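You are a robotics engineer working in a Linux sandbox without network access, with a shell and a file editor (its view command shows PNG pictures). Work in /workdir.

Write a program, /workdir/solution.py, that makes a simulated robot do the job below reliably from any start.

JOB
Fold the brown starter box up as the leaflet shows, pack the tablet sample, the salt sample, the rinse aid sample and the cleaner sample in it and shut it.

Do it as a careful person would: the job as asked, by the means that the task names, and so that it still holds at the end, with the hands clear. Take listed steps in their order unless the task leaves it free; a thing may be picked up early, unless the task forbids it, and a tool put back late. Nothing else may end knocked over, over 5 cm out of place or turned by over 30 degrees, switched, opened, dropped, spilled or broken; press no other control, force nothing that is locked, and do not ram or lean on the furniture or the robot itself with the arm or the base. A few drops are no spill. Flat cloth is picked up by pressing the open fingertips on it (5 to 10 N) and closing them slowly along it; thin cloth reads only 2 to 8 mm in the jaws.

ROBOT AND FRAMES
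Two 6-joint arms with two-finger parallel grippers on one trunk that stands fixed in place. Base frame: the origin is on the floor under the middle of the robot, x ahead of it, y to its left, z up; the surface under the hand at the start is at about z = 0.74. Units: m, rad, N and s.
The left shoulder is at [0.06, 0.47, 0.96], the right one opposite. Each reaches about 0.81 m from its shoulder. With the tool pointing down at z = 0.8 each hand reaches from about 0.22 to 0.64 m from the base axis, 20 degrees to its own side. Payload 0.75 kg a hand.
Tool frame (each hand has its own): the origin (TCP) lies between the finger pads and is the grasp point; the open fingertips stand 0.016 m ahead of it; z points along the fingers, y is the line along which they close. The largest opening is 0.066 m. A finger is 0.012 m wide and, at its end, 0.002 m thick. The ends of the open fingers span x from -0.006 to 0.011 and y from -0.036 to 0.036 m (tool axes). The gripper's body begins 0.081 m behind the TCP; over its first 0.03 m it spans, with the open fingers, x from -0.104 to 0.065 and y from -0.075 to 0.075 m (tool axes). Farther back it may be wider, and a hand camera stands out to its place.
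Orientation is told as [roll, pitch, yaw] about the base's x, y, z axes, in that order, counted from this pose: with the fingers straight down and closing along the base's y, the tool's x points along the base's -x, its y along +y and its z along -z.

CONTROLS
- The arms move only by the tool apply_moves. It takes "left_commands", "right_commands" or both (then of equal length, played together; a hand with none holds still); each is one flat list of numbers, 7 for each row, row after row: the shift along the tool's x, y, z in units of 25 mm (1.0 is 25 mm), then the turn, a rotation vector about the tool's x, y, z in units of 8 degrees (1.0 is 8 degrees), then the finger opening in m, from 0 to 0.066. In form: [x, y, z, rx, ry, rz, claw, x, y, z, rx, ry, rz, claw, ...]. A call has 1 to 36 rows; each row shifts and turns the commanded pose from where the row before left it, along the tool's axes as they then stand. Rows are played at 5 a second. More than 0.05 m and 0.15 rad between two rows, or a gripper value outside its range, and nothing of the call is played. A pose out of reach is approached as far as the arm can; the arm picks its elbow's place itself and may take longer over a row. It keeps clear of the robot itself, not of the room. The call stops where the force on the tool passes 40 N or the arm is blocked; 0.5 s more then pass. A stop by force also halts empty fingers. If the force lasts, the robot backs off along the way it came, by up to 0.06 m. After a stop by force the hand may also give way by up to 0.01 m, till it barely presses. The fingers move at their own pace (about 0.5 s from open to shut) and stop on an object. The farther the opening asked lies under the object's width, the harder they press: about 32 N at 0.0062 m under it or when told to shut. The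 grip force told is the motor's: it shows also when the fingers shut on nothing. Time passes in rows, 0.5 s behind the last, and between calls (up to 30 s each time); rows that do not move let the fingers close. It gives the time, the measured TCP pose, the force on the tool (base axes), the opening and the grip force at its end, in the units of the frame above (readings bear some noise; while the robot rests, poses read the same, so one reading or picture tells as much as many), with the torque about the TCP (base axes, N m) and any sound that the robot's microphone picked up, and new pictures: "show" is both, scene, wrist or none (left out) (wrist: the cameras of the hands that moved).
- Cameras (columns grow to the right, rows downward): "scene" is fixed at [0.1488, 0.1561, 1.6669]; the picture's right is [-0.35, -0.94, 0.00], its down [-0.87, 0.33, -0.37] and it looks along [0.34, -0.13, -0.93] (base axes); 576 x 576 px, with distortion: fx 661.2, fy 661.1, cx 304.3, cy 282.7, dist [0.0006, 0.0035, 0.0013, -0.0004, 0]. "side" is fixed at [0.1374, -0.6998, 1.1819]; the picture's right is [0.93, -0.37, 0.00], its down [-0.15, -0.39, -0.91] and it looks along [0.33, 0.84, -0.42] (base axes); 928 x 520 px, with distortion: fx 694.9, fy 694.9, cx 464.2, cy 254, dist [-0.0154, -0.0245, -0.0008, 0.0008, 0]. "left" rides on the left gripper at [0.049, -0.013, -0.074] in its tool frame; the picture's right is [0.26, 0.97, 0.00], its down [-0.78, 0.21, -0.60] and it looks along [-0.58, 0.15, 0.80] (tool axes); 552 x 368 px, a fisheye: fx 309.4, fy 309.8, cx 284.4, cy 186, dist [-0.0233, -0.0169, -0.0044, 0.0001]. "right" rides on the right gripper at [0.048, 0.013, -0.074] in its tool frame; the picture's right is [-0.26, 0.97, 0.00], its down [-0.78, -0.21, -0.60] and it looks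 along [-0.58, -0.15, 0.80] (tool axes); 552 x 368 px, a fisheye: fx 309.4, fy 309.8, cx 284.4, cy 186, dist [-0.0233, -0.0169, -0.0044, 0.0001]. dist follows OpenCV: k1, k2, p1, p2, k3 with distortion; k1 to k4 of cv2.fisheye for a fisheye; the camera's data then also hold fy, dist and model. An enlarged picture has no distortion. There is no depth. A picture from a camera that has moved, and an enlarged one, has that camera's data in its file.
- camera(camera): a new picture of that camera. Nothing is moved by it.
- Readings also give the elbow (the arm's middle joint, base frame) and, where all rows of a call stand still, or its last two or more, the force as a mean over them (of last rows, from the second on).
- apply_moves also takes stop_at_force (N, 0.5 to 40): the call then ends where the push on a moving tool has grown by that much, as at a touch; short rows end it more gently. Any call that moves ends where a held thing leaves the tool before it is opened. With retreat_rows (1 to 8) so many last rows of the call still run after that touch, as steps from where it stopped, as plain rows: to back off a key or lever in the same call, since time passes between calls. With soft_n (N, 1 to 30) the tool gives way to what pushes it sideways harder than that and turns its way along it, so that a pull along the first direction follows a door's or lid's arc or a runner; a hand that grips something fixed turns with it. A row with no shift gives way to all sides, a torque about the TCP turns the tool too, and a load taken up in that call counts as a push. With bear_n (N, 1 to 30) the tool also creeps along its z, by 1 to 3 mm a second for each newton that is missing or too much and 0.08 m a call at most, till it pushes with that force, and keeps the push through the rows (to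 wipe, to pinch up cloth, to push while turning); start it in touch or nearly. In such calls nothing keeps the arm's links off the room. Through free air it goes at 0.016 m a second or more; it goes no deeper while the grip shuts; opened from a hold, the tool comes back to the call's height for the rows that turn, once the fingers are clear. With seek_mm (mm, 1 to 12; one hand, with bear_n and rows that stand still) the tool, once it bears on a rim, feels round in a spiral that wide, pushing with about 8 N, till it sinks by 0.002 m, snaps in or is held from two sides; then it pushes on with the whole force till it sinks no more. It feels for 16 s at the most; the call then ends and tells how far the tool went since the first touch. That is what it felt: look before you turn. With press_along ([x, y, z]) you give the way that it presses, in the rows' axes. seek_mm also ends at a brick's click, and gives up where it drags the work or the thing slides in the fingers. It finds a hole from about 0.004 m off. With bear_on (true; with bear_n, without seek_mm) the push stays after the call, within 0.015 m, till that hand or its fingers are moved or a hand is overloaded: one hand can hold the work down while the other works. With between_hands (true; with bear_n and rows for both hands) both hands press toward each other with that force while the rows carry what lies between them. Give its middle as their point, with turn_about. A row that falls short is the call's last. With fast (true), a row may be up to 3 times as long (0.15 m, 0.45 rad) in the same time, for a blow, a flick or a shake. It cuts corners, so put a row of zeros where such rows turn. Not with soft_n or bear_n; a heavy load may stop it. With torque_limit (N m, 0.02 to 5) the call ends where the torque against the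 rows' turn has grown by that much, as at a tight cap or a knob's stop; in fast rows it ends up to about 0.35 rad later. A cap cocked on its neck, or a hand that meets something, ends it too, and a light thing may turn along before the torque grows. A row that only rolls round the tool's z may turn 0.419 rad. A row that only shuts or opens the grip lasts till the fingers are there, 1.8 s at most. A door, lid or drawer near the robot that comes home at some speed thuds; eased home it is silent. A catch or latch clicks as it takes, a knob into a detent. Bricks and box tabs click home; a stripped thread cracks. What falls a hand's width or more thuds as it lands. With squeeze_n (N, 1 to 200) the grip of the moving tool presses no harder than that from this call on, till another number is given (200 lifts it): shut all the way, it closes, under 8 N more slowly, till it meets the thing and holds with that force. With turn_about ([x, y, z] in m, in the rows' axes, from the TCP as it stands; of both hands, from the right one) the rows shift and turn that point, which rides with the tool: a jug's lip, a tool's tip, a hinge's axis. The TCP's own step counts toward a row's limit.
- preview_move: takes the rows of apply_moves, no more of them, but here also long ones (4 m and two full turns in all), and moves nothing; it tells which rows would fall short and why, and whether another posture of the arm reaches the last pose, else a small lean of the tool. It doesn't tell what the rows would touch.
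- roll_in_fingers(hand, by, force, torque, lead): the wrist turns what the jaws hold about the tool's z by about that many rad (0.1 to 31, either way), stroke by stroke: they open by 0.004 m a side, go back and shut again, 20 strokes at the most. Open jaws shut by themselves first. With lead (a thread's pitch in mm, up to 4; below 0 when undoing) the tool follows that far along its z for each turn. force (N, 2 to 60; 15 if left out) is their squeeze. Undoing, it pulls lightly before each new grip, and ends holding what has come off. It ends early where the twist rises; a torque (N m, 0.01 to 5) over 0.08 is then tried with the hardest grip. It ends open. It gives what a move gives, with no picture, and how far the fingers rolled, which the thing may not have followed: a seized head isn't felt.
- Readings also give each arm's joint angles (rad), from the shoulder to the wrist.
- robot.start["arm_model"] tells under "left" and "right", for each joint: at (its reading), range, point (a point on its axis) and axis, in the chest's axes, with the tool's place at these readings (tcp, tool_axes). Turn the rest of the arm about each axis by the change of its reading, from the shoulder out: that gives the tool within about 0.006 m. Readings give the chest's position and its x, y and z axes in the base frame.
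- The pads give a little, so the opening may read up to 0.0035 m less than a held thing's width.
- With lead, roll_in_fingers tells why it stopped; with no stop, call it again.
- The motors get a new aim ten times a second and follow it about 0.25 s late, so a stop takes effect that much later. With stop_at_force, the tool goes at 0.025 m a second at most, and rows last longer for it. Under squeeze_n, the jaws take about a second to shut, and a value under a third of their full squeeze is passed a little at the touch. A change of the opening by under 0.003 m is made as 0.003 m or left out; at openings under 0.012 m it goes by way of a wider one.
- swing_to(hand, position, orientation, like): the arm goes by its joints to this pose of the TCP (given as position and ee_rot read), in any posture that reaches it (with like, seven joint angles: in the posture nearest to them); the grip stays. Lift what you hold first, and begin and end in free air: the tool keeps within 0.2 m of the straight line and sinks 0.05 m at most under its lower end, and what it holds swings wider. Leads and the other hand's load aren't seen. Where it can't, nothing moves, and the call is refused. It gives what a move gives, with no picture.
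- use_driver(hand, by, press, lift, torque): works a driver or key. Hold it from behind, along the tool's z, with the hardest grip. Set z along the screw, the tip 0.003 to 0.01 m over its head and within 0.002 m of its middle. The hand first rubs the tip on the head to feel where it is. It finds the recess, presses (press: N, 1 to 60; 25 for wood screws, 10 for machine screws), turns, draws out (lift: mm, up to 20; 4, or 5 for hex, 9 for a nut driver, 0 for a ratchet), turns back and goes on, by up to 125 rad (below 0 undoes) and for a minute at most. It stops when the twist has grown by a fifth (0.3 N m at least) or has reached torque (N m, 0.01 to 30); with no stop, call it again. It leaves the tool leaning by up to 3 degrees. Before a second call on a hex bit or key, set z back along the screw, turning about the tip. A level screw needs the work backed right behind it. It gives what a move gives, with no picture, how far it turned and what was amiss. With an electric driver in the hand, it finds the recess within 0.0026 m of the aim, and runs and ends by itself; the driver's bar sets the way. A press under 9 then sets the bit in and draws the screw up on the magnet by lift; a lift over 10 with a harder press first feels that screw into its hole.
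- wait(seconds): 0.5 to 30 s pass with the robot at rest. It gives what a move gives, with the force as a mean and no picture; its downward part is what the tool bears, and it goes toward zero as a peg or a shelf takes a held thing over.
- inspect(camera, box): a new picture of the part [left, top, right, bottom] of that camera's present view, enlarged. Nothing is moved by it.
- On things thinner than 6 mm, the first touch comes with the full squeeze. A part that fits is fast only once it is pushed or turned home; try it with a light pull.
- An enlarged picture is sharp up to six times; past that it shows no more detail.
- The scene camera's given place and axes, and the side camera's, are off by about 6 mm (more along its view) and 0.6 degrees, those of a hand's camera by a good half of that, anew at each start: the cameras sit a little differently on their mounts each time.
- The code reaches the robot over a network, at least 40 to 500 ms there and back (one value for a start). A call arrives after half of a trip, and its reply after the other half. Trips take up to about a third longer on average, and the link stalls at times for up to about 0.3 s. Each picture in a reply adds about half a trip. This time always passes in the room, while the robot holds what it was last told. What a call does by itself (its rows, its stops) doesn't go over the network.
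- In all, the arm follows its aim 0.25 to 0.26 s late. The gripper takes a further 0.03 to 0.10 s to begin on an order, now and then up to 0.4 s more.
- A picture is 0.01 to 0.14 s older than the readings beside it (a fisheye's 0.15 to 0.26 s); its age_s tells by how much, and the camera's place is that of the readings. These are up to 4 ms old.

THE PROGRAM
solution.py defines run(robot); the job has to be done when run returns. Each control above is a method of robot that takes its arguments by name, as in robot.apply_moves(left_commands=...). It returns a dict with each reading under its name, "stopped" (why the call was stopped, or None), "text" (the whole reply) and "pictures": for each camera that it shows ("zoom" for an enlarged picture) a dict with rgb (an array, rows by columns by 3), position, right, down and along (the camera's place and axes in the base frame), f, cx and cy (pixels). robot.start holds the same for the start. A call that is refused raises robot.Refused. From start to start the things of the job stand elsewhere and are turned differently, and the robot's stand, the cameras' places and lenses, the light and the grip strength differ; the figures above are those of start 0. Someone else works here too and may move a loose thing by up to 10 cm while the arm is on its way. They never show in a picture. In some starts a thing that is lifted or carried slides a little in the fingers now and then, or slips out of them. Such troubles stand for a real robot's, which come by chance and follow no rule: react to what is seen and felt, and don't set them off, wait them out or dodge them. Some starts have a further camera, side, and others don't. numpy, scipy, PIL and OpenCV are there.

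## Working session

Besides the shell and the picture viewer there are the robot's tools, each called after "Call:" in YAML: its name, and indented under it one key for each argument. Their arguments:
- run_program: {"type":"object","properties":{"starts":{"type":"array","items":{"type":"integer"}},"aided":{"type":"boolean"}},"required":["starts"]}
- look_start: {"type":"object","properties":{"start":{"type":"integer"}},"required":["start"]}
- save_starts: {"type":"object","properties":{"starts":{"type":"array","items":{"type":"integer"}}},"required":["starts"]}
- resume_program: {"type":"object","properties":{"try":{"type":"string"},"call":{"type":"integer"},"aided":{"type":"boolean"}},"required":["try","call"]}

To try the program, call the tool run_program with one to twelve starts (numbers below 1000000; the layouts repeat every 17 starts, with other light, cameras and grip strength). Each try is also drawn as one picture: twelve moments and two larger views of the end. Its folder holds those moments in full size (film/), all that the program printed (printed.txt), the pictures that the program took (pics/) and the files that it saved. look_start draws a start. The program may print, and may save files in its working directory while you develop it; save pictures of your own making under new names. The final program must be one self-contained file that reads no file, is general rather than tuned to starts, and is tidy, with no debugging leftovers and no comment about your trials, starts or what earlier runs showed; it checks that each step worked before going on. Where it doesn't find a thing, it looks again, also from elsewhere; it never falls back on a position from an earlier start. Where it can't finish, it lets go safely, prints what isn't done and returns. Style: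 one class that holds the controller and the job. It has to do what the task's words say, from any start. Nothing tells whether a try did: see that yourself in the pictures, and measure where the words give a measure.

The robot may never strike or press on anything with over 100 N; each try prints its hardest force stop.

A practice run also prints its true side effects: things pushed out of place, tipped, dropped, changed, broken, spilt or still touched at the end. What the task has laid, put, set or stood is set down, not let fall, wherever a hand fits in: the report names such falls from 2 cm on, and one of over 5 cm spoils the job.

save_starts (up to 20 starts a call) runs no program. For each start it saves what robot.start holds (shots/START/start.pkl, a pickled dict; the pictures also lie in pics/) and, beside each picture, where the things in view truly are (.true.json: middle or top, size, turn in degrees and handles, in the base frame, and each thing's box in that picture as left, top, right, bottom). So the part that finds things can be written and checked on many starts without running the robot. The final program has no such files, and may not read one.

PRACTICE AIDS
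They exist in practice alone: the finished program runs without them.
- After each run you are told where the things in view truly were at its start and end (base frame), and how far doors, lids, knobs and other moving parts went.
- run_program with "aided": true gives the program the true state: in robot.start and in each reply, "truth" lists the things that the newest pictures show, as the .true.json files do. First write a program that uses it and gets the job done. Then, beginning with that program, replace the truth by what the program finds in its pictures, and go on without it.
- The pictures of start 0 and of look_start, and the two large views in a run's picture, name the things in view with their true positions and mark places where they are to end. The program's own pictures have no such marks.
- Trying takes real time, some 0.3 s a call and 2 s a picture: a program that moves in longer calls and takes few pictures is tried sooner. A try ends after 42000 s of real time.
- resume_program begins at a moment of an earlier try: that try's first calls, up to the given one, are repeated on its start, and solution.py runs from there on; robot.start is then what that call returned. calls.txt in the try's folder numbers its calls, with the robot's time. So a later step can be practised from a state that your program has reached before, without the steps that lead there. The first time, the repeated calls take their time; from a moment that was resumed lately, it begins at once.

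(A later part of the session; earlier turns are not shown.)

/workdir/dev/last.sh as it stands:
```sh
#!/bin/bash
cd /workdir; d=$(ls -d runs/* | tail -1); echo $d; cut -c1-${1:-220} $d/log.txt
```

Call:
resume_program:
  try: "026_start3"
  call: 247

```text
start 3: the program ran to its end; ended at 374 s after 53 calls; force stops 0; side effects: none; picture: runs/029_start3/film.png
truly, at the start (base frame, m): brown starter box middle [0.395, -0.025, 0.741], turned 179.0 degrees; tablet sample middle [0.606, -0.083, 0.749], turned 175.0 degrees; brown starter box inside top [0.395, -0.026, 0.743], turned 179.0 degrees; salt sample middle [0.604, 0.042, 0.749], turned -166.0 degrees; rinse aid sample middle [0.677, -0.167, 0.749], turned -104.0 degrees; cleaner sample middle [0.595, -0.258, 0.749], turned 136.0 degrees; brown starter box front wall middle [0.396, 0.07, 0.741], turned to -0.0 degrees (shut 90.0, open 0.0); brown starter box wall top middle [0.396, 0.096, 0.741], turned to -0.0 degrees (shut 90.0, open 0.0); brown starter box right front ear middle [0.282, 0.074, 0.741], turned to -0.0 degrees (shut 90.0, open 0.0); brown starter box lid middle [0.392, -0.208, 0.741], turned to -0.0 degrees (shut 90.0, open 0.0); brown starter box inner wall middle [0.397, 0.121, 0.741], turned to 0.0 degrees (shut 90.0, open 0.0); brown starter box right side middle [0.28, -0.023, 0.741], turned to 0.0 degrees (shut 90.0, open 0.0); brown starter box lid flap middle [0.391, -0.292, 0.741], turned to 0.0 degrees (shut 90.0, open 0.0); brown starter box right lid wing middle [0.288, -0.209, 0.741], turned to 0.0 degrees (shut 90.0, open 0.0); brown starter box back wall middle [0.393, -0.119, 0.741], turned to -0.0 degrees (shut 90.0, open 0.0); brass hose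 adapter middle [0.358, 0.212, 0.759], turned -90.0 degrees
truly, at the end (base frame, m): brown starter box middle [0.345, -0.003, 0.742], turned -178.0 degrees; tablet sample middle [0.606, -0.083, 0.749], turned 175.0 degrees; brown starter box inside top [0.345, -0.004, 0.743], turned -178.0 degrees; salt sample middle [0.604, 0.042, 0.749], turned -166.0 degrees; rinse aid sample middle [0.677, -0.167, 0.749], turned -104.0 degrees; cleaner sample middle [0.595, -0.258, 0.749], turned 136.0 degrees; green flow restrictor middle [0.353, 0.33, 0.746], turned -90.0 degrees; inlet valve body middle [0.452, 0.44, 0.765], turned -90.0 degrees; yellow strainer middle [0.348, 0.275, 0.75], turned -90.0 degrees; brown starter box lid flap middle [0.356, -0.27, 0.742], turned to 0.2 degrees (shut 90.0, open 0.0); orange coil middle [0.446, 0.311, 0.755], turned -95.0 degrees; bamboo tray middle [0.423, -0.563, 0.751], turned -90.0 degrees; steel plunger middle [0.433, 0.588, 0.765], turned -90.0 degrees; brass hose adapter middle [0.358, 0.212, 0.759], turned -90.0 degrees; plunger block middle [0.433, 0.61, 0.748], turned -90.0 degrees; brown starter box right lid wing middle [0.249, -0.193, 0.742], turned to 0.0 degrees (shut 90.0, open 0.0)
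truly, parts that move: brown starter box front wall turns from 90 (shut) to 0 (open) degrees: -0 at the start, -0 to -0 on the way, -0 at the end; brown starter box wall top turns from 90 (shut) to 0 (open) degrees: -0 at the start, -0 to -0 on the way, -0 at the end; brown starter box right front ear turns from 90 (shut) to 0 (open) degrees: -0 at the start, -0 to -0 on the way, -0 at the end; brown starter box lid turns from 90 (shut) to 0 (open) degrees: -0 at the start, -0 to -0 on the way, -0 at the end; brown starter box inner wall turns from 90 (shut) to 0 (open) degrees: 0 at the start, 0 to 0 on the way, 0 at the end; brown starter box right side turns from 90 (shut) to 0 (open) degrees: 0 at the start, 0 to 0 on the way, 0 at the end; brown starter box lid flap turns from 90 (shut) to 0 (open) degrees: 0 at the start, 0 to 0.2 on the way, 0.2 at the end; brown starter box right lid wing turns from 90 (shut) to 0 (open) degrees: 0 at the start, 0 to 0 on the way, 0 at the end
```

```bash
cd /workdir && dev/last.sh 600
```

```text
runs/029_start3
('left', 0.3, 0.742, 0, 0, "left hand would fall short: row 3 (row 3: the arm would meet the robot's body; short by 0.124 m and 0.0 rad; no clear posture reaches the last pose from here)")
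('left', 0.3, 0.742, 0, 90, "left hand would fall short: row 3 (row 3: the arm would meet the robot's body; short by 0.106 m and 0.0 rad; no clear posture reaches the last pose from here)")
('left', 0.3, 0.742, 25, 0, "left hand would fall short: row 3 (row 3: the arm would meet the robot's body; short by 0.124 m and 0.0 rad; no clear posture reaches the last pose from here)")
```

```bash
cd /workdir; ls; ls runs | tail -5; wc -l src/* dev/* exp/*; cat src/10_head.py src/20_arm.py
```

```text
dev
exp
pics
runs
shots
solution.py
src
start0
view
025_start3
026_start3
027_start3
028_start3
029_start3
     139 src/10_head.py
     195 src/20_arm.py
     347 src/30_vision.py
     100 dev/devlib.py
  988660 dev/fits.pkl
      27 dev/kin.py
       2 dev/last.sh
      38 dev/lib0.py
      19 dev/lib1.py
       9 dev/mk.py
      17 dev/mont.py
      16 dev/off.py
      29 dev/rect.py
      11 dev/t.py
      38 dev/t2.py
      35 dev/t3.py
      30 dev/t4.py
      72 dev/vis.py
      26 exp/e1.py
      33 exp/e10.py
       7 exp/e11.py
      18 exp/e12.py
      30 exp/e2.py
      29 exp/e3.py
      17 exp/e4.py
      17 exp/e5.py
      29 exp/e6.py
       7 exp/e7.py
      16 exp/e8.py
      11 exp/e9.py
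      39 exp/lib_r.py
     107 exp/lib_s.py
      59 exp/lib_t.py
  990229 total
"""Fold the starter box, pack the four samples and shut it."""
import cv2
import numpy as np
from scipy.spatial.transform import Rotation

MM = 0.001
DEG = np.pi / 180
TABLE = 0.74
HANDS = ("left", "right")
OTHER = {"left": "right", "right": "left"}
SIDE = {"left": 1, "right": -1}
OPEN = 0.066

# Arm: link lengths, joint limits and the behaviour of the servos.
SHOULDER = {hand: np.array([0.06, 0.47 * SIDE[hand], 0.96]) for hand in HANDS}
UPPER_ARM = np.array([0.05955, 0.0, 0.3])
FOREARM = 0.3
WRIST = 0.1998
JOINT_LOW = np.array([-2.0, -1.2, 0.42, -1.9, 0.2, -2.9])
JOINT_HIGH = np.array([2.0, 1.17, 2.7, 1.9, 2.05, 2.9])
READ_SIGNS = {"left": np.array([-1, 1, 1, -1, 1, -1]), "right": np.ones(6)}
FRICTION_BAND = np.array([0.09, 0.78, 0.36, 0.14, 0.18, 0.14]) * DEG
SAG = np.array([0.0, 0.144, 0.13, 0.4, 0.4, 0.0]) * DEG
STIFFNESS = np.array([43.0, 130.0, 227.0, 10.4, 37.0, 10.4])
TOOL_DOWN = np.diag([-1.0, 1.0, -1.0])
FLANGE = np.array([[0.0, 0.0, 1.0], [0.0, 1.0, 0.0], [-1.0, 0.0, 0.0]])

# Hand, in tool axes (mm). A finger is given for the +y side of a shut hand.
FINGERTIP = np.array([2.6, 0.0, 16.5]) * MM
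FINGER = np.array([
    [7.4, 0.5, 17.0], [-2.1, 0.5, 16.2], [7.4, 1.6, 17.0], [-2.1, 1.6, 16.2],
    [16.5, 5.0, -28], [15, 26, -28], [-19, 5, -28], [-19, 26, -28],
    [27, 6, -42], [27, 26, -42], [27, 7, -60], [27, 26, -60],
    [-33, 7, -64], [-33, 26, -64], [12, 7, -81], [12, 26, -81], [-26, 7, -81], [-26, 26, -81]]) * MM
FINGER_OUTLINE = [((7.4, 1.6, 17.0), (12.0, 16.6, -10.0)), ((7.4, 0.6, 17.0), (-2.1, 0.5, 16.2)),
                  ((-2.1, 0.5, 16.2), (-13.5, 3.5, -13.8))]
HAND_BLOCKS = [((-30, -75, -109), (16, 75, -81)), ((-33, -40, -109), (30, 40, -100)),
               ((40, -27, -96), (66, 27, -70)), ((-104, -24, -158), (-52, 24, -104)),
               ((-55, -22, -150), (22, 22, -105)), ((-42, -32, -215), (22, 32, -145))]

# The blank, lying flat (mm): x across, y from the front wall to the lid, z up from the card's middle.
CARD = 3.0
PANELS = {
    "base": (None, None, None, [(-91.5, -71.5), (91.5, -71.5), (91.5, 71.5), (-91.5, 71.5)], ""),
    "front": ("base", (0, -71.5), (-1, 0), [(-91.5, -116.5), (91.5, -116.5), (91.5, -71.5), (-91.5, -71.5)], "13"),
    "top": ("front", (0, -116.5), (-1, 0), [(-88.5, -123.5), (88.5, -123.5), (88.5, -116.5), (-88.5, -116.5)], "13"),
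    "inner": ("top", (0, -123.5), (-1, 0),
              [(-88.5, -123.5), (-85.5, -165.5), (-68, -165.5), (-65, -168.5), (-35, -168.5), (-32, -165.5),
               (32, -165.5), (35, -168.5), (65, -168.5), (68, -165.5), (85.5, -165.5), (88.5, -123.5)], "013579a"),
    "back": ("base", (0, 71.5), (1, 0), [(-91.5, 71.5), (91.5, 71.5), (91.5, 116.5), (-91.5, 116.5)], "13"),
    "lid": ("back", (0, 116.5), (1, 0), [(-87, 116.5), (87, 116.5), (87, 249.5), (-87, 249.5)], ""),
    "flap": ("lid", (0, 249.5), (1, 0), [(-82, 249.5), (82, 249.5), (70, 286), (-70, 286)], "123"),
}
for sign, mark in ((1, "+"), (-1, "-")):
    for name, parent, pivot, axis, corners, cuts in (
            ("side", "base", (91.5, 0), (0, -1), [(91.5, -68), (136.5, -68), (136.5, 68), (91.5, 68)], "1"),
            ("ear", "side" + mark, (115, -68), (-1, 0),
             [(94, -68), (94, -126), (124.5, -126), (134.7, -105.5), (134.7, -68)], "0123"),
            ("rear", "side" + mark, (115, 68), (1, 0),
             [(135, 68), (135, 100.5), (124.5, 121), (94.3, 121), (94.3, 68)], "0123"),
            ("wing", "lid", (87, 183), (0, -1),
             [(87, 243), (87, 124), (95, 125.5), (103, 130.5), (110, 138), (117, 148.5), (124.5, 164), (124.5, 229)],
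             "1234567")):
        PANELS[name + mark] = (parent, (sign * pivot[0], pivot[1]), (axis[0], sign * axis[1]),
                               [(sign * x, y) for x, y in corners], cuts)
FOLDS = [name for name in PANELS if name != "base"]

# Where each unknown sits in the vector that the pictures refine, and how well it is known beforehand.
SLOTS = {"left": slice(0, 12), "right": slice(12, 24), "scene": slice(24, 30), "box": slice(30, 33)}
SLOTS.update({name: slice(33 + i, 34 + i) for i, name in enumerate(FOLDS)})
ARM_SPREAD = np.r_[np.array([1.2, 1.2, 1.2, 3, 2.5, 3]) * DEG, [4 * MM] * 3, [0.4 * DEG] * 3]
SPREAD = np.r_[ARM_SPREAD, ARM_SPREAD, [8 * MM] * 3, [0.7 * DEG] * 3, 0.05, 0.05, 0.3, [0.5] * len(FOLDS)]


def turn(vector):
    angle = np.sqrt(vector[0] ** 2 + vector[1] ** 2 + vector[2] ** 2)
    if angle < 1e-12:
        return np.eye(3)
    x, y, z = np.asarray(vector) / angle
    cross = np.array([[0, -z, y], [z, 0, -x], [-y, x, 0]])
    return np.eye(3) + np.sin(angle) * cross + (1 - np.cos(angle)) * cross @ cross


def turn_vector(matrix):
    return Rotation.from_matrix(matrix).as_rotvec()


def about_x(angle):
    c, s = np.cos(angle), np.sin(angle)
    return np.array([[1, 0, 0], [0, c, -s], [0, s, c]])


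def about_y(angle):
    c, s = np.cos(angle), np.sin(angle)
    return np.array([[c, 0, s], [0, 1, 0], [-s, 0, c]])


def about_z(angle):
    c, s = np.cos(angle), np.sin(angle)
    return np.array([[c, -s, 0], [s, c, 0], [0, 0, 1]])


def unit(vector):
    vector = np.asarray(vector, float)
    return vector / (np.linalg.norm(vector, axis=-1, keepdims=True) + 1e-12)


def wrap(angle):
    return (angle + np.pi) % (2 * np.pi) - np.pi


def attitude(heading, tilt, roll=0.0):
    """Tool axes for fingers that lean by tilt toward heading and are rolled about themselves (degrees)."""
    return about_z(heading * DEG) @ about_y(-tilt * DEG) @ TOOL_DOWN @ about_z(roll * DEG)


class Setback(Exception):
    """A step did not come out as it should."""


class StarterBoxJob:
    def __init__(self, robot):
        self.robot = robot
        self.reply = robot.start
        self.scene_camera = robot.start["pictures"]["scene"]
        self.estimate = np.zeros(len(SPREAD))
        self.sent = {hand: self.read_pose(hand) for hand in HANDS}
        self.aim = {hand: self.read_joints(hand) for hand in HANDS}
        self.heading = {hand: np.zeros(6) for hand in HANDS}
        self.trim = {hand: np.zeros(6) for hand in HANDS}
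        self.push = {hand: np.zeros(3) for hand in HANDS}
        self.width = {hand: OPEN for hand in HANDS}
        self.mount = {}
        for hand in HANDS:
            place, axes = self.given_camera(robot.start["pictures"][hand])
            tcp, tool = self.read_pose(hand)
            self.mount[hand] = tool.T @ (place - tcp), tool.T @ axes
        self.edges = self.cut_edges()

    # ------------------------------------------------------------------ arm model

    @staticmethod
    def chain(hand, q):
        """TCP, tool axes, elbow and wrist for six joint angles."""
        axes = about_z(q[0]) @ about_y(q[1])
        elbow = SHOULDER[hand] + axes @ UPPER_ARM
        axes = axes @ about_y(q[2] - np.pi / 2)
        wrist = elbow + FOREARM * axes[:, 0]
        axes = axes @ about_x(q[3]) @ about_y(q[4]) @ about_x(q[5])
        return wrist + WRIST * axes[:, 0], axes @ FLANGE, elbow, wrist

    @staticmethod
    def solve(hand, tcp, tool):
        """Joint angles for a tool pose; the arm is stretched toward a pose that is out of reach."""
        reach = tcp - WRIST * tool[:, 2] - SHOULDER[hand]
        upper, lean = np.linalg.norm(UPPER_ARM), np.arctan2(UPPER_ARM[2], UPPER_ARM[0])
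        span = min(np.linalg.norm(reach), upper + FOREARM - 1e-6)
        rise = np.arctan2(reach[2], np.hypot(reach[0], reach[1]))
        rise += np.arccos((upper ** 2 + span ** 2 - FOREARM ** 2) / (2 * upper * span))
        bend = np.arccos((upper ** 2 + FOREARM ** 2 - span ** 2) / (2 * upper * FOREARM))
        q = [np.arctan2(reach[1], reach[0]), lean - rise, 1.5 * np.pi - bend - lean]
        rest = (about_z(q[0]) @ about_y(q[1] + q[2] - np.pi / 2)).T @ tool @ FLANGE.T
        return np.array(q + [np.arctan2(rest[1, 0], -rest[2, 0]), np.arccos(np.clip(rest[0, 0], -1, 1)),
                             np.arctan2(rest[0, 1], rest[0, 2])])

    def joint_axes(self, hand, q):
        """The direction of each joint's axis and a point on it."""
        _, tool, elbow, wrist = self.chain(hand, q)
        level = about_z(q[0])[:, 1]
        forearm = unit(wrist - elbow)
        directions = np.array([[0, 0, 1], level, level, forearm, turn(forearm * q[3]) @ level, tool[:, 2]])
        return directions, np.array([SHOULDER[hand], SHOULDER[hand], elbow, wrist, wrist, wrist])

    def tip_jacobian(self, hand, q):
        tcp, tool, _, _ = self.chain(hand, q)
        directions, points = self.joint_axes(hand, q)
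        return np.cross(directions, tcp + tool @ FINGERTIP - points).T

    def weight_torque(self, hand, q):
        tcp, tool, elbow, wrist = self.chain(hand, q)
        directions, points = self.joint_axes(hand, q)
        torque = np.zeros(6)
        for mass, centre, joints in ((0.8, 0.75 * elbow + 0.25 * SHOULDER[hand], 2), (0.75, (elbow + wrist) / 2, 3),
                                     (0.1, wrist, 3), (0.75, tcp + tool @ [-0.01, 0, -0.11], 6)):
            torque[:joints] -= 9.81 * mass * np.cross(directions, centre - points)[:joints, 2]
        return torque

    def read_pose(self, hand):
        angles = self.reply[hand + "_ee_rot"]
        return np.array(self.reply[hand + "_position"]), Rotation.from_euler("xyz", angles).as_matrix() @ TOOL_DOWN

    def read_joints(self, hand):
        return self.solve(hand, *self.read_pose(hand))

    def joints(self, hand):
        """The true joint angles: the readings with the calibrated offsets."""
        return self.read_joints(hand) + self.estimate[SLOTS[hand]][:6]

    def tip(self, hand, finger=0, q=None, width=None):
        """Where the middle of the fingertips is (finger 0), or the tip of the finger on the -y or +y side."""
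        tcp, tool, _, _ = self.chain(hand, self.joints(hand) if q is None else q)
        width = self.reply[hand + "_width"] if width is None else width
        return tcp + tool @ (FINGERTIP + [0, finger * width / 2, 0])

    def posture(self, hand, point, tool, finger=0, width=0.0):
        """Joint angles that put a fingertip at a point."""
        return self.solve(hand, point - tool @ (FINGERTIP + [0, finger * width / 2, 0]), tool)

    @staticmethod
    def in_range(q):
        return bool(np.all(q > JOINT_LOW) and np.all(q < JOINT_HIGH))

    def hand_parts(self, width):
        """The hand as convex parts in tool axes: the two fingers first."""
        parts = [(FINGER + [0, width / 2, 0]) * [1, side, 1] for side in (-1, 1)]
        for low, high in HAND_BLOCKS:
            parts.append(np.array(np.meshgrid(*zip(low, high))).reshape(3, -1).T * MM)
        return parts

    def arm_parts(self, hand, q, width):
        tcp, tool, elbow, wrist = self.chain(hand, q)
        parts = [tcp + part @ tool.T for part in self.hand_parts(width)]
        corners = np.vstack([np.eye(3), -np.eye(3)]) * 0.042
        for a, b in ((wrist, elbow), (elbow, SHOULDER[hand])):
            parts.append(np.vstack([a + corners, b + corners]))
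        return parts

    # ------------------------------------------------------------------ motion

    def command_pose(self, hand, q, push):
        """The pose to ask for, so that the soft joints end up at q and press with the force push."""
        step = q - self.aim[hand]
        self.heading[hand] = np.clip(self.heading[hand] + step / (0.04 * DEG), -1, 1)
        self.aim[hand], self.push[hand] = q, push
        lead = FRICTION_BAND * self.heading[hand] - SAG * self.weight_torque(hand, q) + self.trim[hand]
        lead += self.tip_jacobian(hand, q).T @ push / STIFFNESS
        return self.chain(hand, q - self.estimate[SLOTS[hand]][:6] + lead)[:2]

    def play(self, tracks, **options):
        """Play rows of (joints, opening, push) for one hand or both; tell whether all were played."""
        count = max(len(track) for track in tracks.values())
        batch = {hand: [] for hand in tracks}
        for index in range(count):
            goals = {}
            for hand, track in tracks.items():
                q, self.width[hand], push = track[min(index, len(track) - 1)]
                goals[hand] = self.command_pose(hand, q, push)
            pieces = 1 + int(max(max(np.linalg.norm(goal[0] - self.sent[hand][0]) / 0.048,
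                                     np.linalg.norm(turn_vector(self.sent[hand][1].T @ goal[1])) / 0.145)
                                 for hand, goal in goals.items()))
            for hand, (place, axes) in goals.items():
                shift = (place - self.sent[hand][0]) / pieces
                swing = turn_vector(self.sent[hand][1].T @ axes) / pieces
                for piece in range(pieces):
                    before = self.sent[hand][1] @ turn(swing * piece)
                    batch[hand].append([*(before.T @ shift / 0.025), *(swing / (8 * DEG)), self.width[hand]])
                self.sent[hand] = place, axes
        total = len(next(iter(batch.values())))
        size = -(-total // -(-total // 36))
        for first in range(0, total, size):
            commands = {hand + "_commands": [float(v) for row in rows[first:first + size] for v in row]
                        for hand, rows in batch.items()}
            self.reply = self.robot.apply_moves(**commands, **options)
            if self.reply["stopped"] or "out of reach" in self.reply["text"]:
                for hand in tracks:
                    self.start_afresh(hand)
                return False
        return True

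    def start_afresh(self, hand):
        """After a stop, the robot holds the hand where it has got to."""
        q = self.read_joints(hand)
        self.sent[hand] = self.chain(hand, q - SAG * self.weight_torque(hand, q))[:2]
        self.aim[hand] = self.joints(hand)
        self.heading[hand], self.trim[hand], self.push[hand] = np.zeros(6), np.zeros(6), np.zeros(3)

    def swing(self, hand, q):
        """Go to a posture straight through joint space."""
        self.trim[hand] = np.zeros(6)
        place, axes = self.command_pose(hand, q, np.zeros(3))
        angles = Rotation.from_matrix(axes @ TOOL_DOWN).as_euler("xyz")
        self.reply = self.robot.swing_to(hand=hand, position=place.tolist(), orientation=angles.tolist(),
                                         like=np.insert(q * READ_SIGNS[hand], 2, 0.0).tolist())
        self.sent[hand] = place, axes

    def set_width(self, hand, width, **options):
        if width != self.width[hand]:
            self.play({hand: [(self.aim[hand], width, self.push[hand])]}, **options)

    def line_track(self, hand, stops, step=0.01, finger=0, start=None):
        """Rows along which a fingertip runs straight from stop to stop: (point, tool axes, opening, push)."""
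        q, width, push = start or (self.aim[hand], self.width[hand], self.push[hand])
        here, tool = self.tip(hand, finger, q, width), self.chain(hand, q)[1]
        track = []
        for point, axes, opening, force in stops:
            swing = turn_vector(tool.T @ axes)
            count = 1 + int(max(np.linalg.norm(point - here) / step, np.linalg.norm(swing) / min(0.13, 12 * step),
                                abs(opening - width) / (2 * step) if finger else 0))
            for share in np.linspace(0, 1, count + 1)[1:]:
                gap = width + (opening - width) * share if finger else opening
                q = self.posture(hand, here + (point - here) * share, tool @ turn(swing * share), finger, gap)
                track.append((q, gap, push + (np.asarray(force, float) - push) * share))
            here, tool, width, push = point, axes, opening, np.asarray(force, float)
        return track

    def glide(self, hand, point, tool=None, width=None, push=(0, 0, 0), step=0.01, finger=0, **options):
        tool = self.chain(hand, self.aim[hand])[1] if tool is None else tool
        width = self.width[hand] if width is None else width
        track = self.line_track(hand, [(np.asarray(point, float), tool, width, push)], step, finger)
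        return self.play({hand: track}, **options)

    def settle(self, hand, tolerance=0.8 * MM, tries=3):
        """In free air, work off what the servos still miss of the aim."""
        for _ in range(tries):
            if np.linalg.norm(self.tip(hand) - self.tip(hand, q=self.aim[hand])) < tolerance:
                return
            miss = self.aim[hand] - self.joints(hand)
            moving = np.abs(miss) > np.array([0.04, 0.04, 0.05, 0.25, 0.1, 0.5]) * DEG
            turned = moving & (miss * self.heading[hand] <= 0)
            self.heading[hand] = np.where(moving, np.sign(miss), self.heading[hand])
            self.trim[hand] = self.trim[hand] + np.where(moving, np.where(turned, 0.5, 0.9) * miss, 0)
            self.play({hand: [(self.aim[hand], self.width[hand], self.push[hand])]})

    def parked(self, hand):
        return self.posture(hand, np.array([0.30, 0.43 * SIDE[hand], 0.95]), attitude(-20 * SIDE[hand], 5))

    def felt(self, hand):
        """The force that the fingertip exerts, from how far the soft joints give way."""
        q = self.read_joints(hand)
        give = self.solve(hand, *self.sent[hand]) - q + SAG * self.weight_torque(hand, q)
        weights = 1 / (FRICTION_BAND + 0.05 * DEG)
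        slope = self.tip_jacobian(hand, q).T / STIFFNESS[:, None]
        return np.linalg.lstsq(slope * weights[:, None], give * weights, rcond=None)[0]
```

```bash
cd /workdir; cat src/30_vision.py
```

```text
    # ------------------------------------------------------------------ cameras

    @staticmethod
    def given_camera(picture):
        left, _, right = np.linalg.svd(np.stack([picture["right"], picture["down"], picture["along"]], 1))
        return np.array(picture["position"], float), left @ right

    @staticmethod
    def lens(picture, points):
        """Pixels of points given in the camera's axes."""
        x, y, z = points[..., 0], points[..., 1], points[..., 2]
        if picture.get("model") == "fisheye":
            radius = np.hypot(x, y) + 1e-12
            angle = np.minimum(np.arctan2(radius, z), 1.4)
            scale = angle * np.polyval(np.r_[picture["dist"][::-1], 1], angle ** 2) / radius
            a, b = x * scale, y * scale
        else:
            a, b = x / z, y / z
            if picture.get("model") == "radial":
                k1, k2, p1, p2, k3 = picture["dist"]
                r2 = a * a + b * b
                scale = 1 + r2 * (k1 + r2 * (k2 + r2 * k3))
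                a, b = (a * scale + 2 * p1 * a * b + p2 * (r2 + 2 * a * a),
                        b * scale + p1 * (r2 + 2 * b * b) + 2 * p2 * a * b)
        return np.stack([picture["cx"] + picture["f"] * a, picture["cy"] + picture.get("fy", picture["f"]) * b], -1)

    def wrist_mount(self, hand, estimate):
        place, axes = self.mount[hand]
        values = estimate[SLOTS[hand]]
        return place + values[6:9], turn(values[9:12]) @ axes

    def camera_pose(self, view, estimate=None):
        estimate = self.estimate if estimate is None else estimate
        name = view["camera"]
        values = estimate[SLOTS[name]]
        if name == "scene":
            place, axes = self.given_camera(self.scene_camera)
            return place + values[:3], turn(values[3:]) @ axes
        tcp, tool, _, _ = self.chain(name, view["joints"][name] + values[:6])
        place, axes = self.wrist_mount(name, estimate)
        return tcp + tool @ place, tool @ axes

    def project(self, view, points, estimate=None):
        place, axes = self.camera_pose(view, estimate)
        return self.lens(view, (points - place) @ axes)

    def as_view(self, camera, picture):
        """A picture together with the arms' readings, and the maps that edges are sought in."""
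        view = dict(picture, camera=camera)
        view["joints"] = {hand: self.read_joints(hand) for hand in HANDS}
        view["widths"] = {hand: self.reply[hand + "_width"] for hand in HANDS}
        colour = cv2.GaussianBlur(np.asarray(picture["rgb"], np.float32), (0, 0), 0.7)
        view["brown"] = (colour[..., 0] - colour[..., 2]) / (colour.sum(-1) + 60)
        view["light"] = np.log(colour.mean(-1) + 12)
        return view

    def look(self, camera, point=None, size=None):
        """A new view; of the scene camera, with a point, enlarged to the square of that size around it."""
        if point is None:
            return self.as_view(camera, self.robot.camera(camera=camera)["pictures"][camera])
        whole = dict(self.scene_camera, camera="scene")
        height, width = whole["rgb"].shape[:2]
        u, v = self.project(whole, np.asarray(point))
        half = min(size / 2 * whole["f"] / np.linalg.norm(point - whole["position"]), min(width, height) / 2)
        u, v = np.clip(u, half, width - half), np.clip(v, half, height - half)
        box = [int(u - half), int(v - half), int(u + half), int(v + half)]
        return self.as_view("scene", self.robot.inspect(camera="scene", box=box)["pictures"]["zoom"])

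    @staticmethod
    def sample(image, pixels):
        pixels = pixels.astype(np.float32)
        return cv2.remap(image, pixels[..., 0], pixels[..., 1], cv2.INTER_LINEAR, borderMode=cv2.BORDER_REPLICATE)

    def hidden_by_arms(self, view):
        """The pixels that the robot's own arms may cover."""
        mask = np.zeros(view["brown"].shape, np.uint8)
        place, axes = self.camera_pose(view)
        for hand in HANDS:
            q = view["joints"][hand] + self.estimate[SLOTS[hand]][:6]
            parts = self.arm_parts(hand, q, view["widths"][hand])
            if hand == view["camera"]:
                parts = [piece for finger in parts[:2] for piece in (finger[:8], finger[4:])]
            for part in parts:
                local = (np.vstack([part, ((part[:, None] + part) / 2).reshape(-1, 3)]) - place) @ axes
                local = local[local[:, 2] > 0.004]
                if len(local) > 2:
                    pixels = np.clip(self.lens(view, local), -4000, 4000).astype(np.int32)
                    cv2.fillConvexPoly(mask, cv2.convexHull(pixels), 1)
        mask = cv2.dilate(mask, np.ones((7, 7), np.uint8))
        mask[:3], mask[-3:], mask[:, :3], mask[:, -3:] = 1, 1, 1, 1
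        if view.get("model") == "fisheye":
            v, u = np.indices(mask.shape)
            mask[np.hypot(u - view["cx"], v - view["cy"]) > 0.95 * view["f"]] = 1
        return mask.astype(np.float32)

    # ------------------------------------------------------------------ the box as a model

    @staticmethod
    def cut_edges():
        """Points along the cut edges of each panel, with their outward directions."""
        edges = {}
        for name, (_, _, _, corners, cuts) in PANELS.items():
            corners = np.array(corners, float)
            points, normals = [], []
            for cut in cuts:
                a, b = corners[int(cut, 16)], corners[(int(cut, 16) + 1) % len(corners)]
                normal = unit([b[1] - a[1], a[0] - b[0], 0])
                normal *= np.sign(normal[:2] @ ((a + b) / 2 - corners.mean(0)))
                count = max(1, int(np.linalg.norm(b - a) / 4))
                for share in (np.arange(count) + 0.5) / count:
                    points.append([*(a + (b - a) * share), 0])
                    normals.append(normal)
            if points:
                edges[name] = np.array(points) * MM, np.array(normals)
        return edges

    def panel_frames(self, estimate=None):
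        """For each panel, the shift and the turn that take its flat coordinates into the room."""
        estimate = self.estimate if estimate is None else estimate
        x, y, yaw = estimate[SLOTS["box"]]
        frames = {"base": (np.array([x, y, TABLE + CARD * MM / 2]), about_z(yaw))}
        for name in FOLDS:
            parent, pivot, axis, _, _ = PANELS[name]
            pivot = np.array([*pivot, 0]) * MM
            fold = turn(np.array([*axis, 0]) * estimate[SLOTS[name]][0])
            shift, axes = frames[parent]
            frames[name] = shift + axes @ (pivot - fold @ pivot), axes @ fold
        return frames

    def on_box(self, x, y, z):
        """A point given in mm in the box's axes, z counted from the table."""
        place = self.estimate[SLOTS["box"]]
        return np.array([place[0], place[1], TABLE]) + about_z(place[2]) @ np.array([x, y, z]) * MM

    def in_box(self, point):
        place = self.estimate[SLOTS["box"]]
        return (point - [place[0], place[1], TABLE]) @ about_z(place[2]) / MM

    def yaw(self):
        return self.estimate[SLOTS["box"]][2]

    def covered(self, points, eye, frames, skip):
        """Which points lie behind a panel as seen from eye."""
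        hidden = np.zeros(len(points), bool)
        for name, (shift, axes) in frames.items():
            if name == skip:
                continue
            local, origin = (points - shift) @ axes / MM, (eye - shift) @ axes / MM
            behind = local[:, 2] * np.sign(origin[2]) < 0
            share = origin[2] / np.where(behind, origin[2] - local[:, 2], 1)
            hit = origin[:2] + (local[:, :2] - origin[:2]) * share[:, None]
            hull = cv2.convexHull(np.array(PANELS[name][3], np.float32))[:, 0]
            along = unit(np.roll(hull, -1, 0) - hull)
            offset = hit[:, None] - hull
            inside = (along[:, 0] * offset[..., 1] - along[:, 1] * offset[..., 0]).min(1) > -2
            hidden |= behind & inside
        return hidden

    def seek_steps(self, view, pixels, normals, reach, image, least, mask=None):
        """Along each normal, the strongest drop of the image within reach; tells where and whether found."""
        steps = np.arange(-reach - 3, reach + 3.1, 0.5)
        line = pixels[:, None] + normals[:, None] * steps[:, None]
        profile = self.sample(image, line)
        drop = cv2.GaussianBlur(profile[:, :-4] - profile[:, 4:], (5, 1), 1.0)
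        if mask is not None:
            blocked = self.sample(mask, line)
            drop[blocked[:, :-4] + blocked[:, 4:] > 0] = 0
        peak = np.zeros(drop.shape, bool)
        peak[:, 1:-1] = (drop[:, 1:-1] >= drop[:, :-2]) & (drop[:, 1:-1] > drop[:, 2:])
        best = np.argmax(drop * peak / (1 + (steps[2:-2] / reach) ** 2), 1).clip(1, drop.shape[1] - 2)
        a, b, c = (drop[np.arange(len(best)), best + k] for k in (-1, 0, 1))
        offset = steps[best + 2] + 0.25 * np.clip((a - c) / np.minimum(a + c - 2 * b, -1e-9), -1, 1)
        return pixels + normals * offset[:, None], b > least

    def image_normals(self, view, local, along, outward):
        """Pixels of edge points in the camera's axes, and the outward normals of the edges in the picture."""
        pixels = self.lens(view, local)
        tangent = unit(self.lens(view, local + along * 1e-4) - pixels)
        normals = np.stack([tangent[:, 1], -tangent[:, 0]], 1)
        side = ((self.lens(view, local + outward * 1e-4) - pixels) * normals).sum(1)
        return pixels, normals * np.sign(side)[:, None], np.abs(side) / 0.1

    def match_card(self, view, reach):
        """Pair the visible cut edges of the model with edges in the picture."""
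        eye, camera = self.camera_pose(view)
        frames = self.panel_frames()
        mask = self.hidden_by_arms(view)
        names, flat, world, along, outward = [], [], [], [], []
        for name, (points, normals) in self.edges.items():
            shift, axes = frames[name]
            face = np.sign((eye - shift) @ axes[:, 2]) * CARD * MM / 2
            points = points + [0, 0, face]
            spots = shift + points @ axes.T
            free = ~self.covered(spots, eye, frames, name)
            beyond = spots + normals @ axes.T * 4 * MM + unit(spots - eye) * 0.3
            free &= ~self.covered(beyond, eye, frames, name)
            names += [name] * free.sum()
            flat.append(points[free])
            world.append(spots[free])
            outward.append(normals[free] @ axes.T)
            along.append(np.cross(axes[:, 2], outward[-1]))
        names, flat = np.array(names), np.vstack(flat)
        local = (np.vstack(world) - eye) @ camera
        pixels, normals, scale = self.image_normals(view, local, np.vstack(along) @ camera, np.vstack(outward) @ camera)
        seen = (local[:, 2] > 0.02) & (self.sample(mask, pixels[None])[0] == 0)
        if not seen.any():
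            return None
        targets, found = self.seek_steps(view, pixels[seen], normals[seen], reach, view["brown"], 0.025, mask)
        names, flat = names[seen], flat[seen]
        groups = [(name, np.flatnonzero(names == name)) for name in np.unique(names)]

        def misses(estimate):
            spots, placed = np.empty_like(flat), self.panel_frames(estimate)
            for name, rows in groups:
                spots[rows] = placed[name][0] + flat[rows] @ placed[name][1].T
            return ((self.project(view, spots, estimate) - targets) * normals[seen]).sum(1)

        return dict(misses=misses, found=found, names=names, targets=targets, weight=1.0, view=view)

    def match_fingers(self, view, reach):
        """Pair the outlines of a hand's own fingertips with the picture: this ties its camera to them."""
        hand = view["camera"]
        points, along = [], []
        for side in (-1, 1):
            for a, b in np.array(FINGER_OUTLINE) * MM:
                for share in np.linspace(0.15, 0.9, 6):
                    points.append((a + (b - a) * share + [0, view["widths"][hand] / 2, 0]) * [1, side, 1])
                    along.append(unit(b - a) * [1, side, 1])
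        points, along = np.array(points), np.array(along)
        place, axes = self.wrist_mount(hand, self.estimate)
        inside = np.array([1.0, 36.5, 5.0]) * MM * np.c_[np.ones(36), np.sign(points[:, 1]), np.ones(36)]
        pixels, normals, _ = self.image_normals(view, (points - place) @ axes, along @ axes, (points - inside) @ axes)
        targets, found = self.seek_steps(view, pixels, normals, min(reach, 25), -view["light"], 0.15)

        def misses(estimate):
            place, axes = self.wrist_mount(hand, estimate)
            return ((self.lens(view, (points - place) @ axes) - targets) * normals).sum(1)

        return dict(misses=misses, found=found, names=np.array(["finger"] * 36), targets=targets, weight=0.5, view=view)

    def refine(self, views, free, reaches, prior=None, spread=None, fingers=False):
        """Move the free unknowns till the model's edges lie on those in the views; returns the last pairing."""
        index = np.arange(len(SPREAD))
        columns = np.concatenate([index[SLOTS[name]] for name in free])
        prior = self.estimate.copy() if prior is None else prior
        spread = SPREAD if spread is None else spread
        matches = []
        for reach in reaches:
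            matches = [self.match_card(view, reach) for view in views]
            if fingers:
                matches += [self.match_fingers(view, reach) for view in views if view["camera"] in free[:2]
                            and view["camera"] != "scene"]
            matches = [match for match in matches if match and match["found"].any()]
            scale = max(0.7, reach / 6)
            for match in matches:
                base = match["misses"](self.estimate)
                idle = np.concatenate([index[SLOTS[name]] for name in ("left", "right", "scene")
                                       if name != match["view"]["camera"]])
                match["slope"] = np.stack([base * 0 if column in idle else
                                           (match["misses"](self.estimate + 1e-5 * (index == column)) - base) / 1e-5
                                           for column in columns], 1)
            for _ in range(4):
                normal = np.diag(spread[columns] ** -2.0)
                pull = (self.estimate - prior)[columns] * spread[columns] ** -2.0
                for match in matches:
                    misses = match["misses"](self.estimate)
                    weights = match["weight"] * match["found"] / (1 + (misses / scale) ** 2) / (3 * scale) ** 2
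                    normal += match["slope"].T @ (match["slope"] * weights[:, None])
                    pull += match["slope"].T @ (weights * misses)
                self.estimate[columns] -= np.linalg.solve(normal, pull)
        for match in matches:
            match["good"] = match["found"] & (np.abs(match["misses"](self.estimate)) < 1.5)
        return matches

    @staticmethod
    def agreement(matches):
        """The share of the model's visible edge points that the pictures bear out."""
        return sum(match["good"].sum() for match in matches) / max(30, sum(len(match["good"]) for match in matches))

    def table_map(self, view, image, height, cell, x_range=(0.12, 0.86), y_range=(-0.55, 0.55)):
        """An image redrawn as a map of the level at that height above the table: rows along x, columns along y."""
        x, y = np.meshgrid(np.arange(*x_range, cell), np.arange(*y_range, cell), indexing="ij")
        pixels = self.project(view, np.stack([x, y, np.full_like(x, TABLE + height)], -1))
        inside = ((pixels > 0) & (pixels < np.array(image.shape[1::-1]) - 1)).all(-1)
        return self.sample(image, pixels), inside, x, y

    def spot_blank(self, view):
        """Search the whole table for the outline of the flat blank."""
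        cell = 0.004
        brown, inside, x, y = self.table_map(view, view["brown"], 0.0, cell, (0.0, 0.86), (-0.7, 0.7))
        inside &= self.table_map(view, self.hidden_by_arms(view), 0.0, cell, (0.0, 0.86), (-0.7, 0.7))[0] == 0
        low, high = np.percentile(brown[inside & (x > 0.3) & (x < 0.65) & (np.abs(y) < 0.22)], (15, 85))
        card = (np.clip((brown - (low + high) / 2) / (high - low) * 4, -1, 1) * (inside & (x > 0.22))).astype(np.float32)
        best = (-np.inf,)
        for yaw in np.arange(0, 360, 3) * DEG:
            shape = np.zeros((131, 131), np.uint8)
            for _, _, _, corners, _ in PANELS.values():
                corners = (np.array(corners) - [0, 59]) @ about_z(yaw)[:2, :2].T * MM / cell + 65
                cv2.fillPoly(shape, [np.round(corners[:, ::-1] * 8).astype(np.int32)], 1, shift=3)
            pattern = 2.0 * shape - cv2.dilate(shape, np.ones((9, 9), np.uint8))
            pattern -= 0.7 * cv2.erode(shape, np.ones((9, 9), np.uint8))
            score = cv2.filter2D(card, -1, pattern.astype(np.float32), borderType=cv2.BORDER_CONSTANT)
            at = np.unravel_index(score.argmax(), score.shape)
            best = max(best, (score[at], *(np.array([x[at], y[at]]) - about_z(yaw)[:2, 1] * 0.059), wrap(yaw)))
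        self.estimate[SLOTS["box"]] = best[1:]
        return self.agreement(self.refine([view], ["box"], (10, 6, 4, 3)))

    def survey_postures(self, hand):
        """Postures that show the blank to a hand's camera while they exercise every joint."""
        side, middle = SIDE[hand], self.on_box(0, 50, 0)
        for heading, tilt, roll, distance in ((50, 8, -110, 0.17), (95, 35, -130, 0.13), (50, 42, -70, 0.13),
                                              (5, 35, -10, 0.13), (50, 0, -10, 0.10), (100, 35, -20, 0.16),
                                              (50, 40, 40, 0.19), (5, 30, 100, 0.12), (50, 8, 100, 0.18),
                                              (95, 30, 70, 0.12)):
            tool = attitude(-side * heading, tilt, -side * roll)
            point = middle - tool[:, 2] * distance
            point[0] = max(point[0], 0.29)
            point[2] = max(point[2], TABLE + 0.11)
            for _ in range(20):
                q = self.posture(hand, point, tool)
                if self.in_range(q) and q[2] > 0.6:
                    yield q
                    break
                point = point + unit((SHOULDER[hand] - point) * [0.3, 1, 0]) * 0.012

    def calibrate(self):
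        """Find the blank, and from views of it the true joint angles and the true places of the cameras."""
        for hand in HANDS:
            self.swing(hand, self.parked(hand))
        self.spot_blank(self.look("scene"))
        views = [self.look("scene", self.on_box(0, 59, 0), 0.56)]
        for hand in HANDS:
            for q in self.survey_postures(hand):
                self.swing(hand, q)
                self.reply = self.robot.wait(seconds=0.5)
                views.append(self.look(hand))
            self.swing(hand, self.parked(hand))
        return self.fit_survey(views)

    def fit_survey(self, views):
        prior = np.zeros(len(SPREAD))
        prior[SLOTS["box"]] = self.estimate[SLOTS["box"]]
        matches = self.refine(views, ["left", "right", "scene", "box"], (60, 45, 30, 18, 10, 6, 4, 3), prior, fingers=True)
        for hand in HANDS:
            self.aim[hand] = self.aim[hand] + self.estimate[SLOTS[hand]][:6]
        return matches
```

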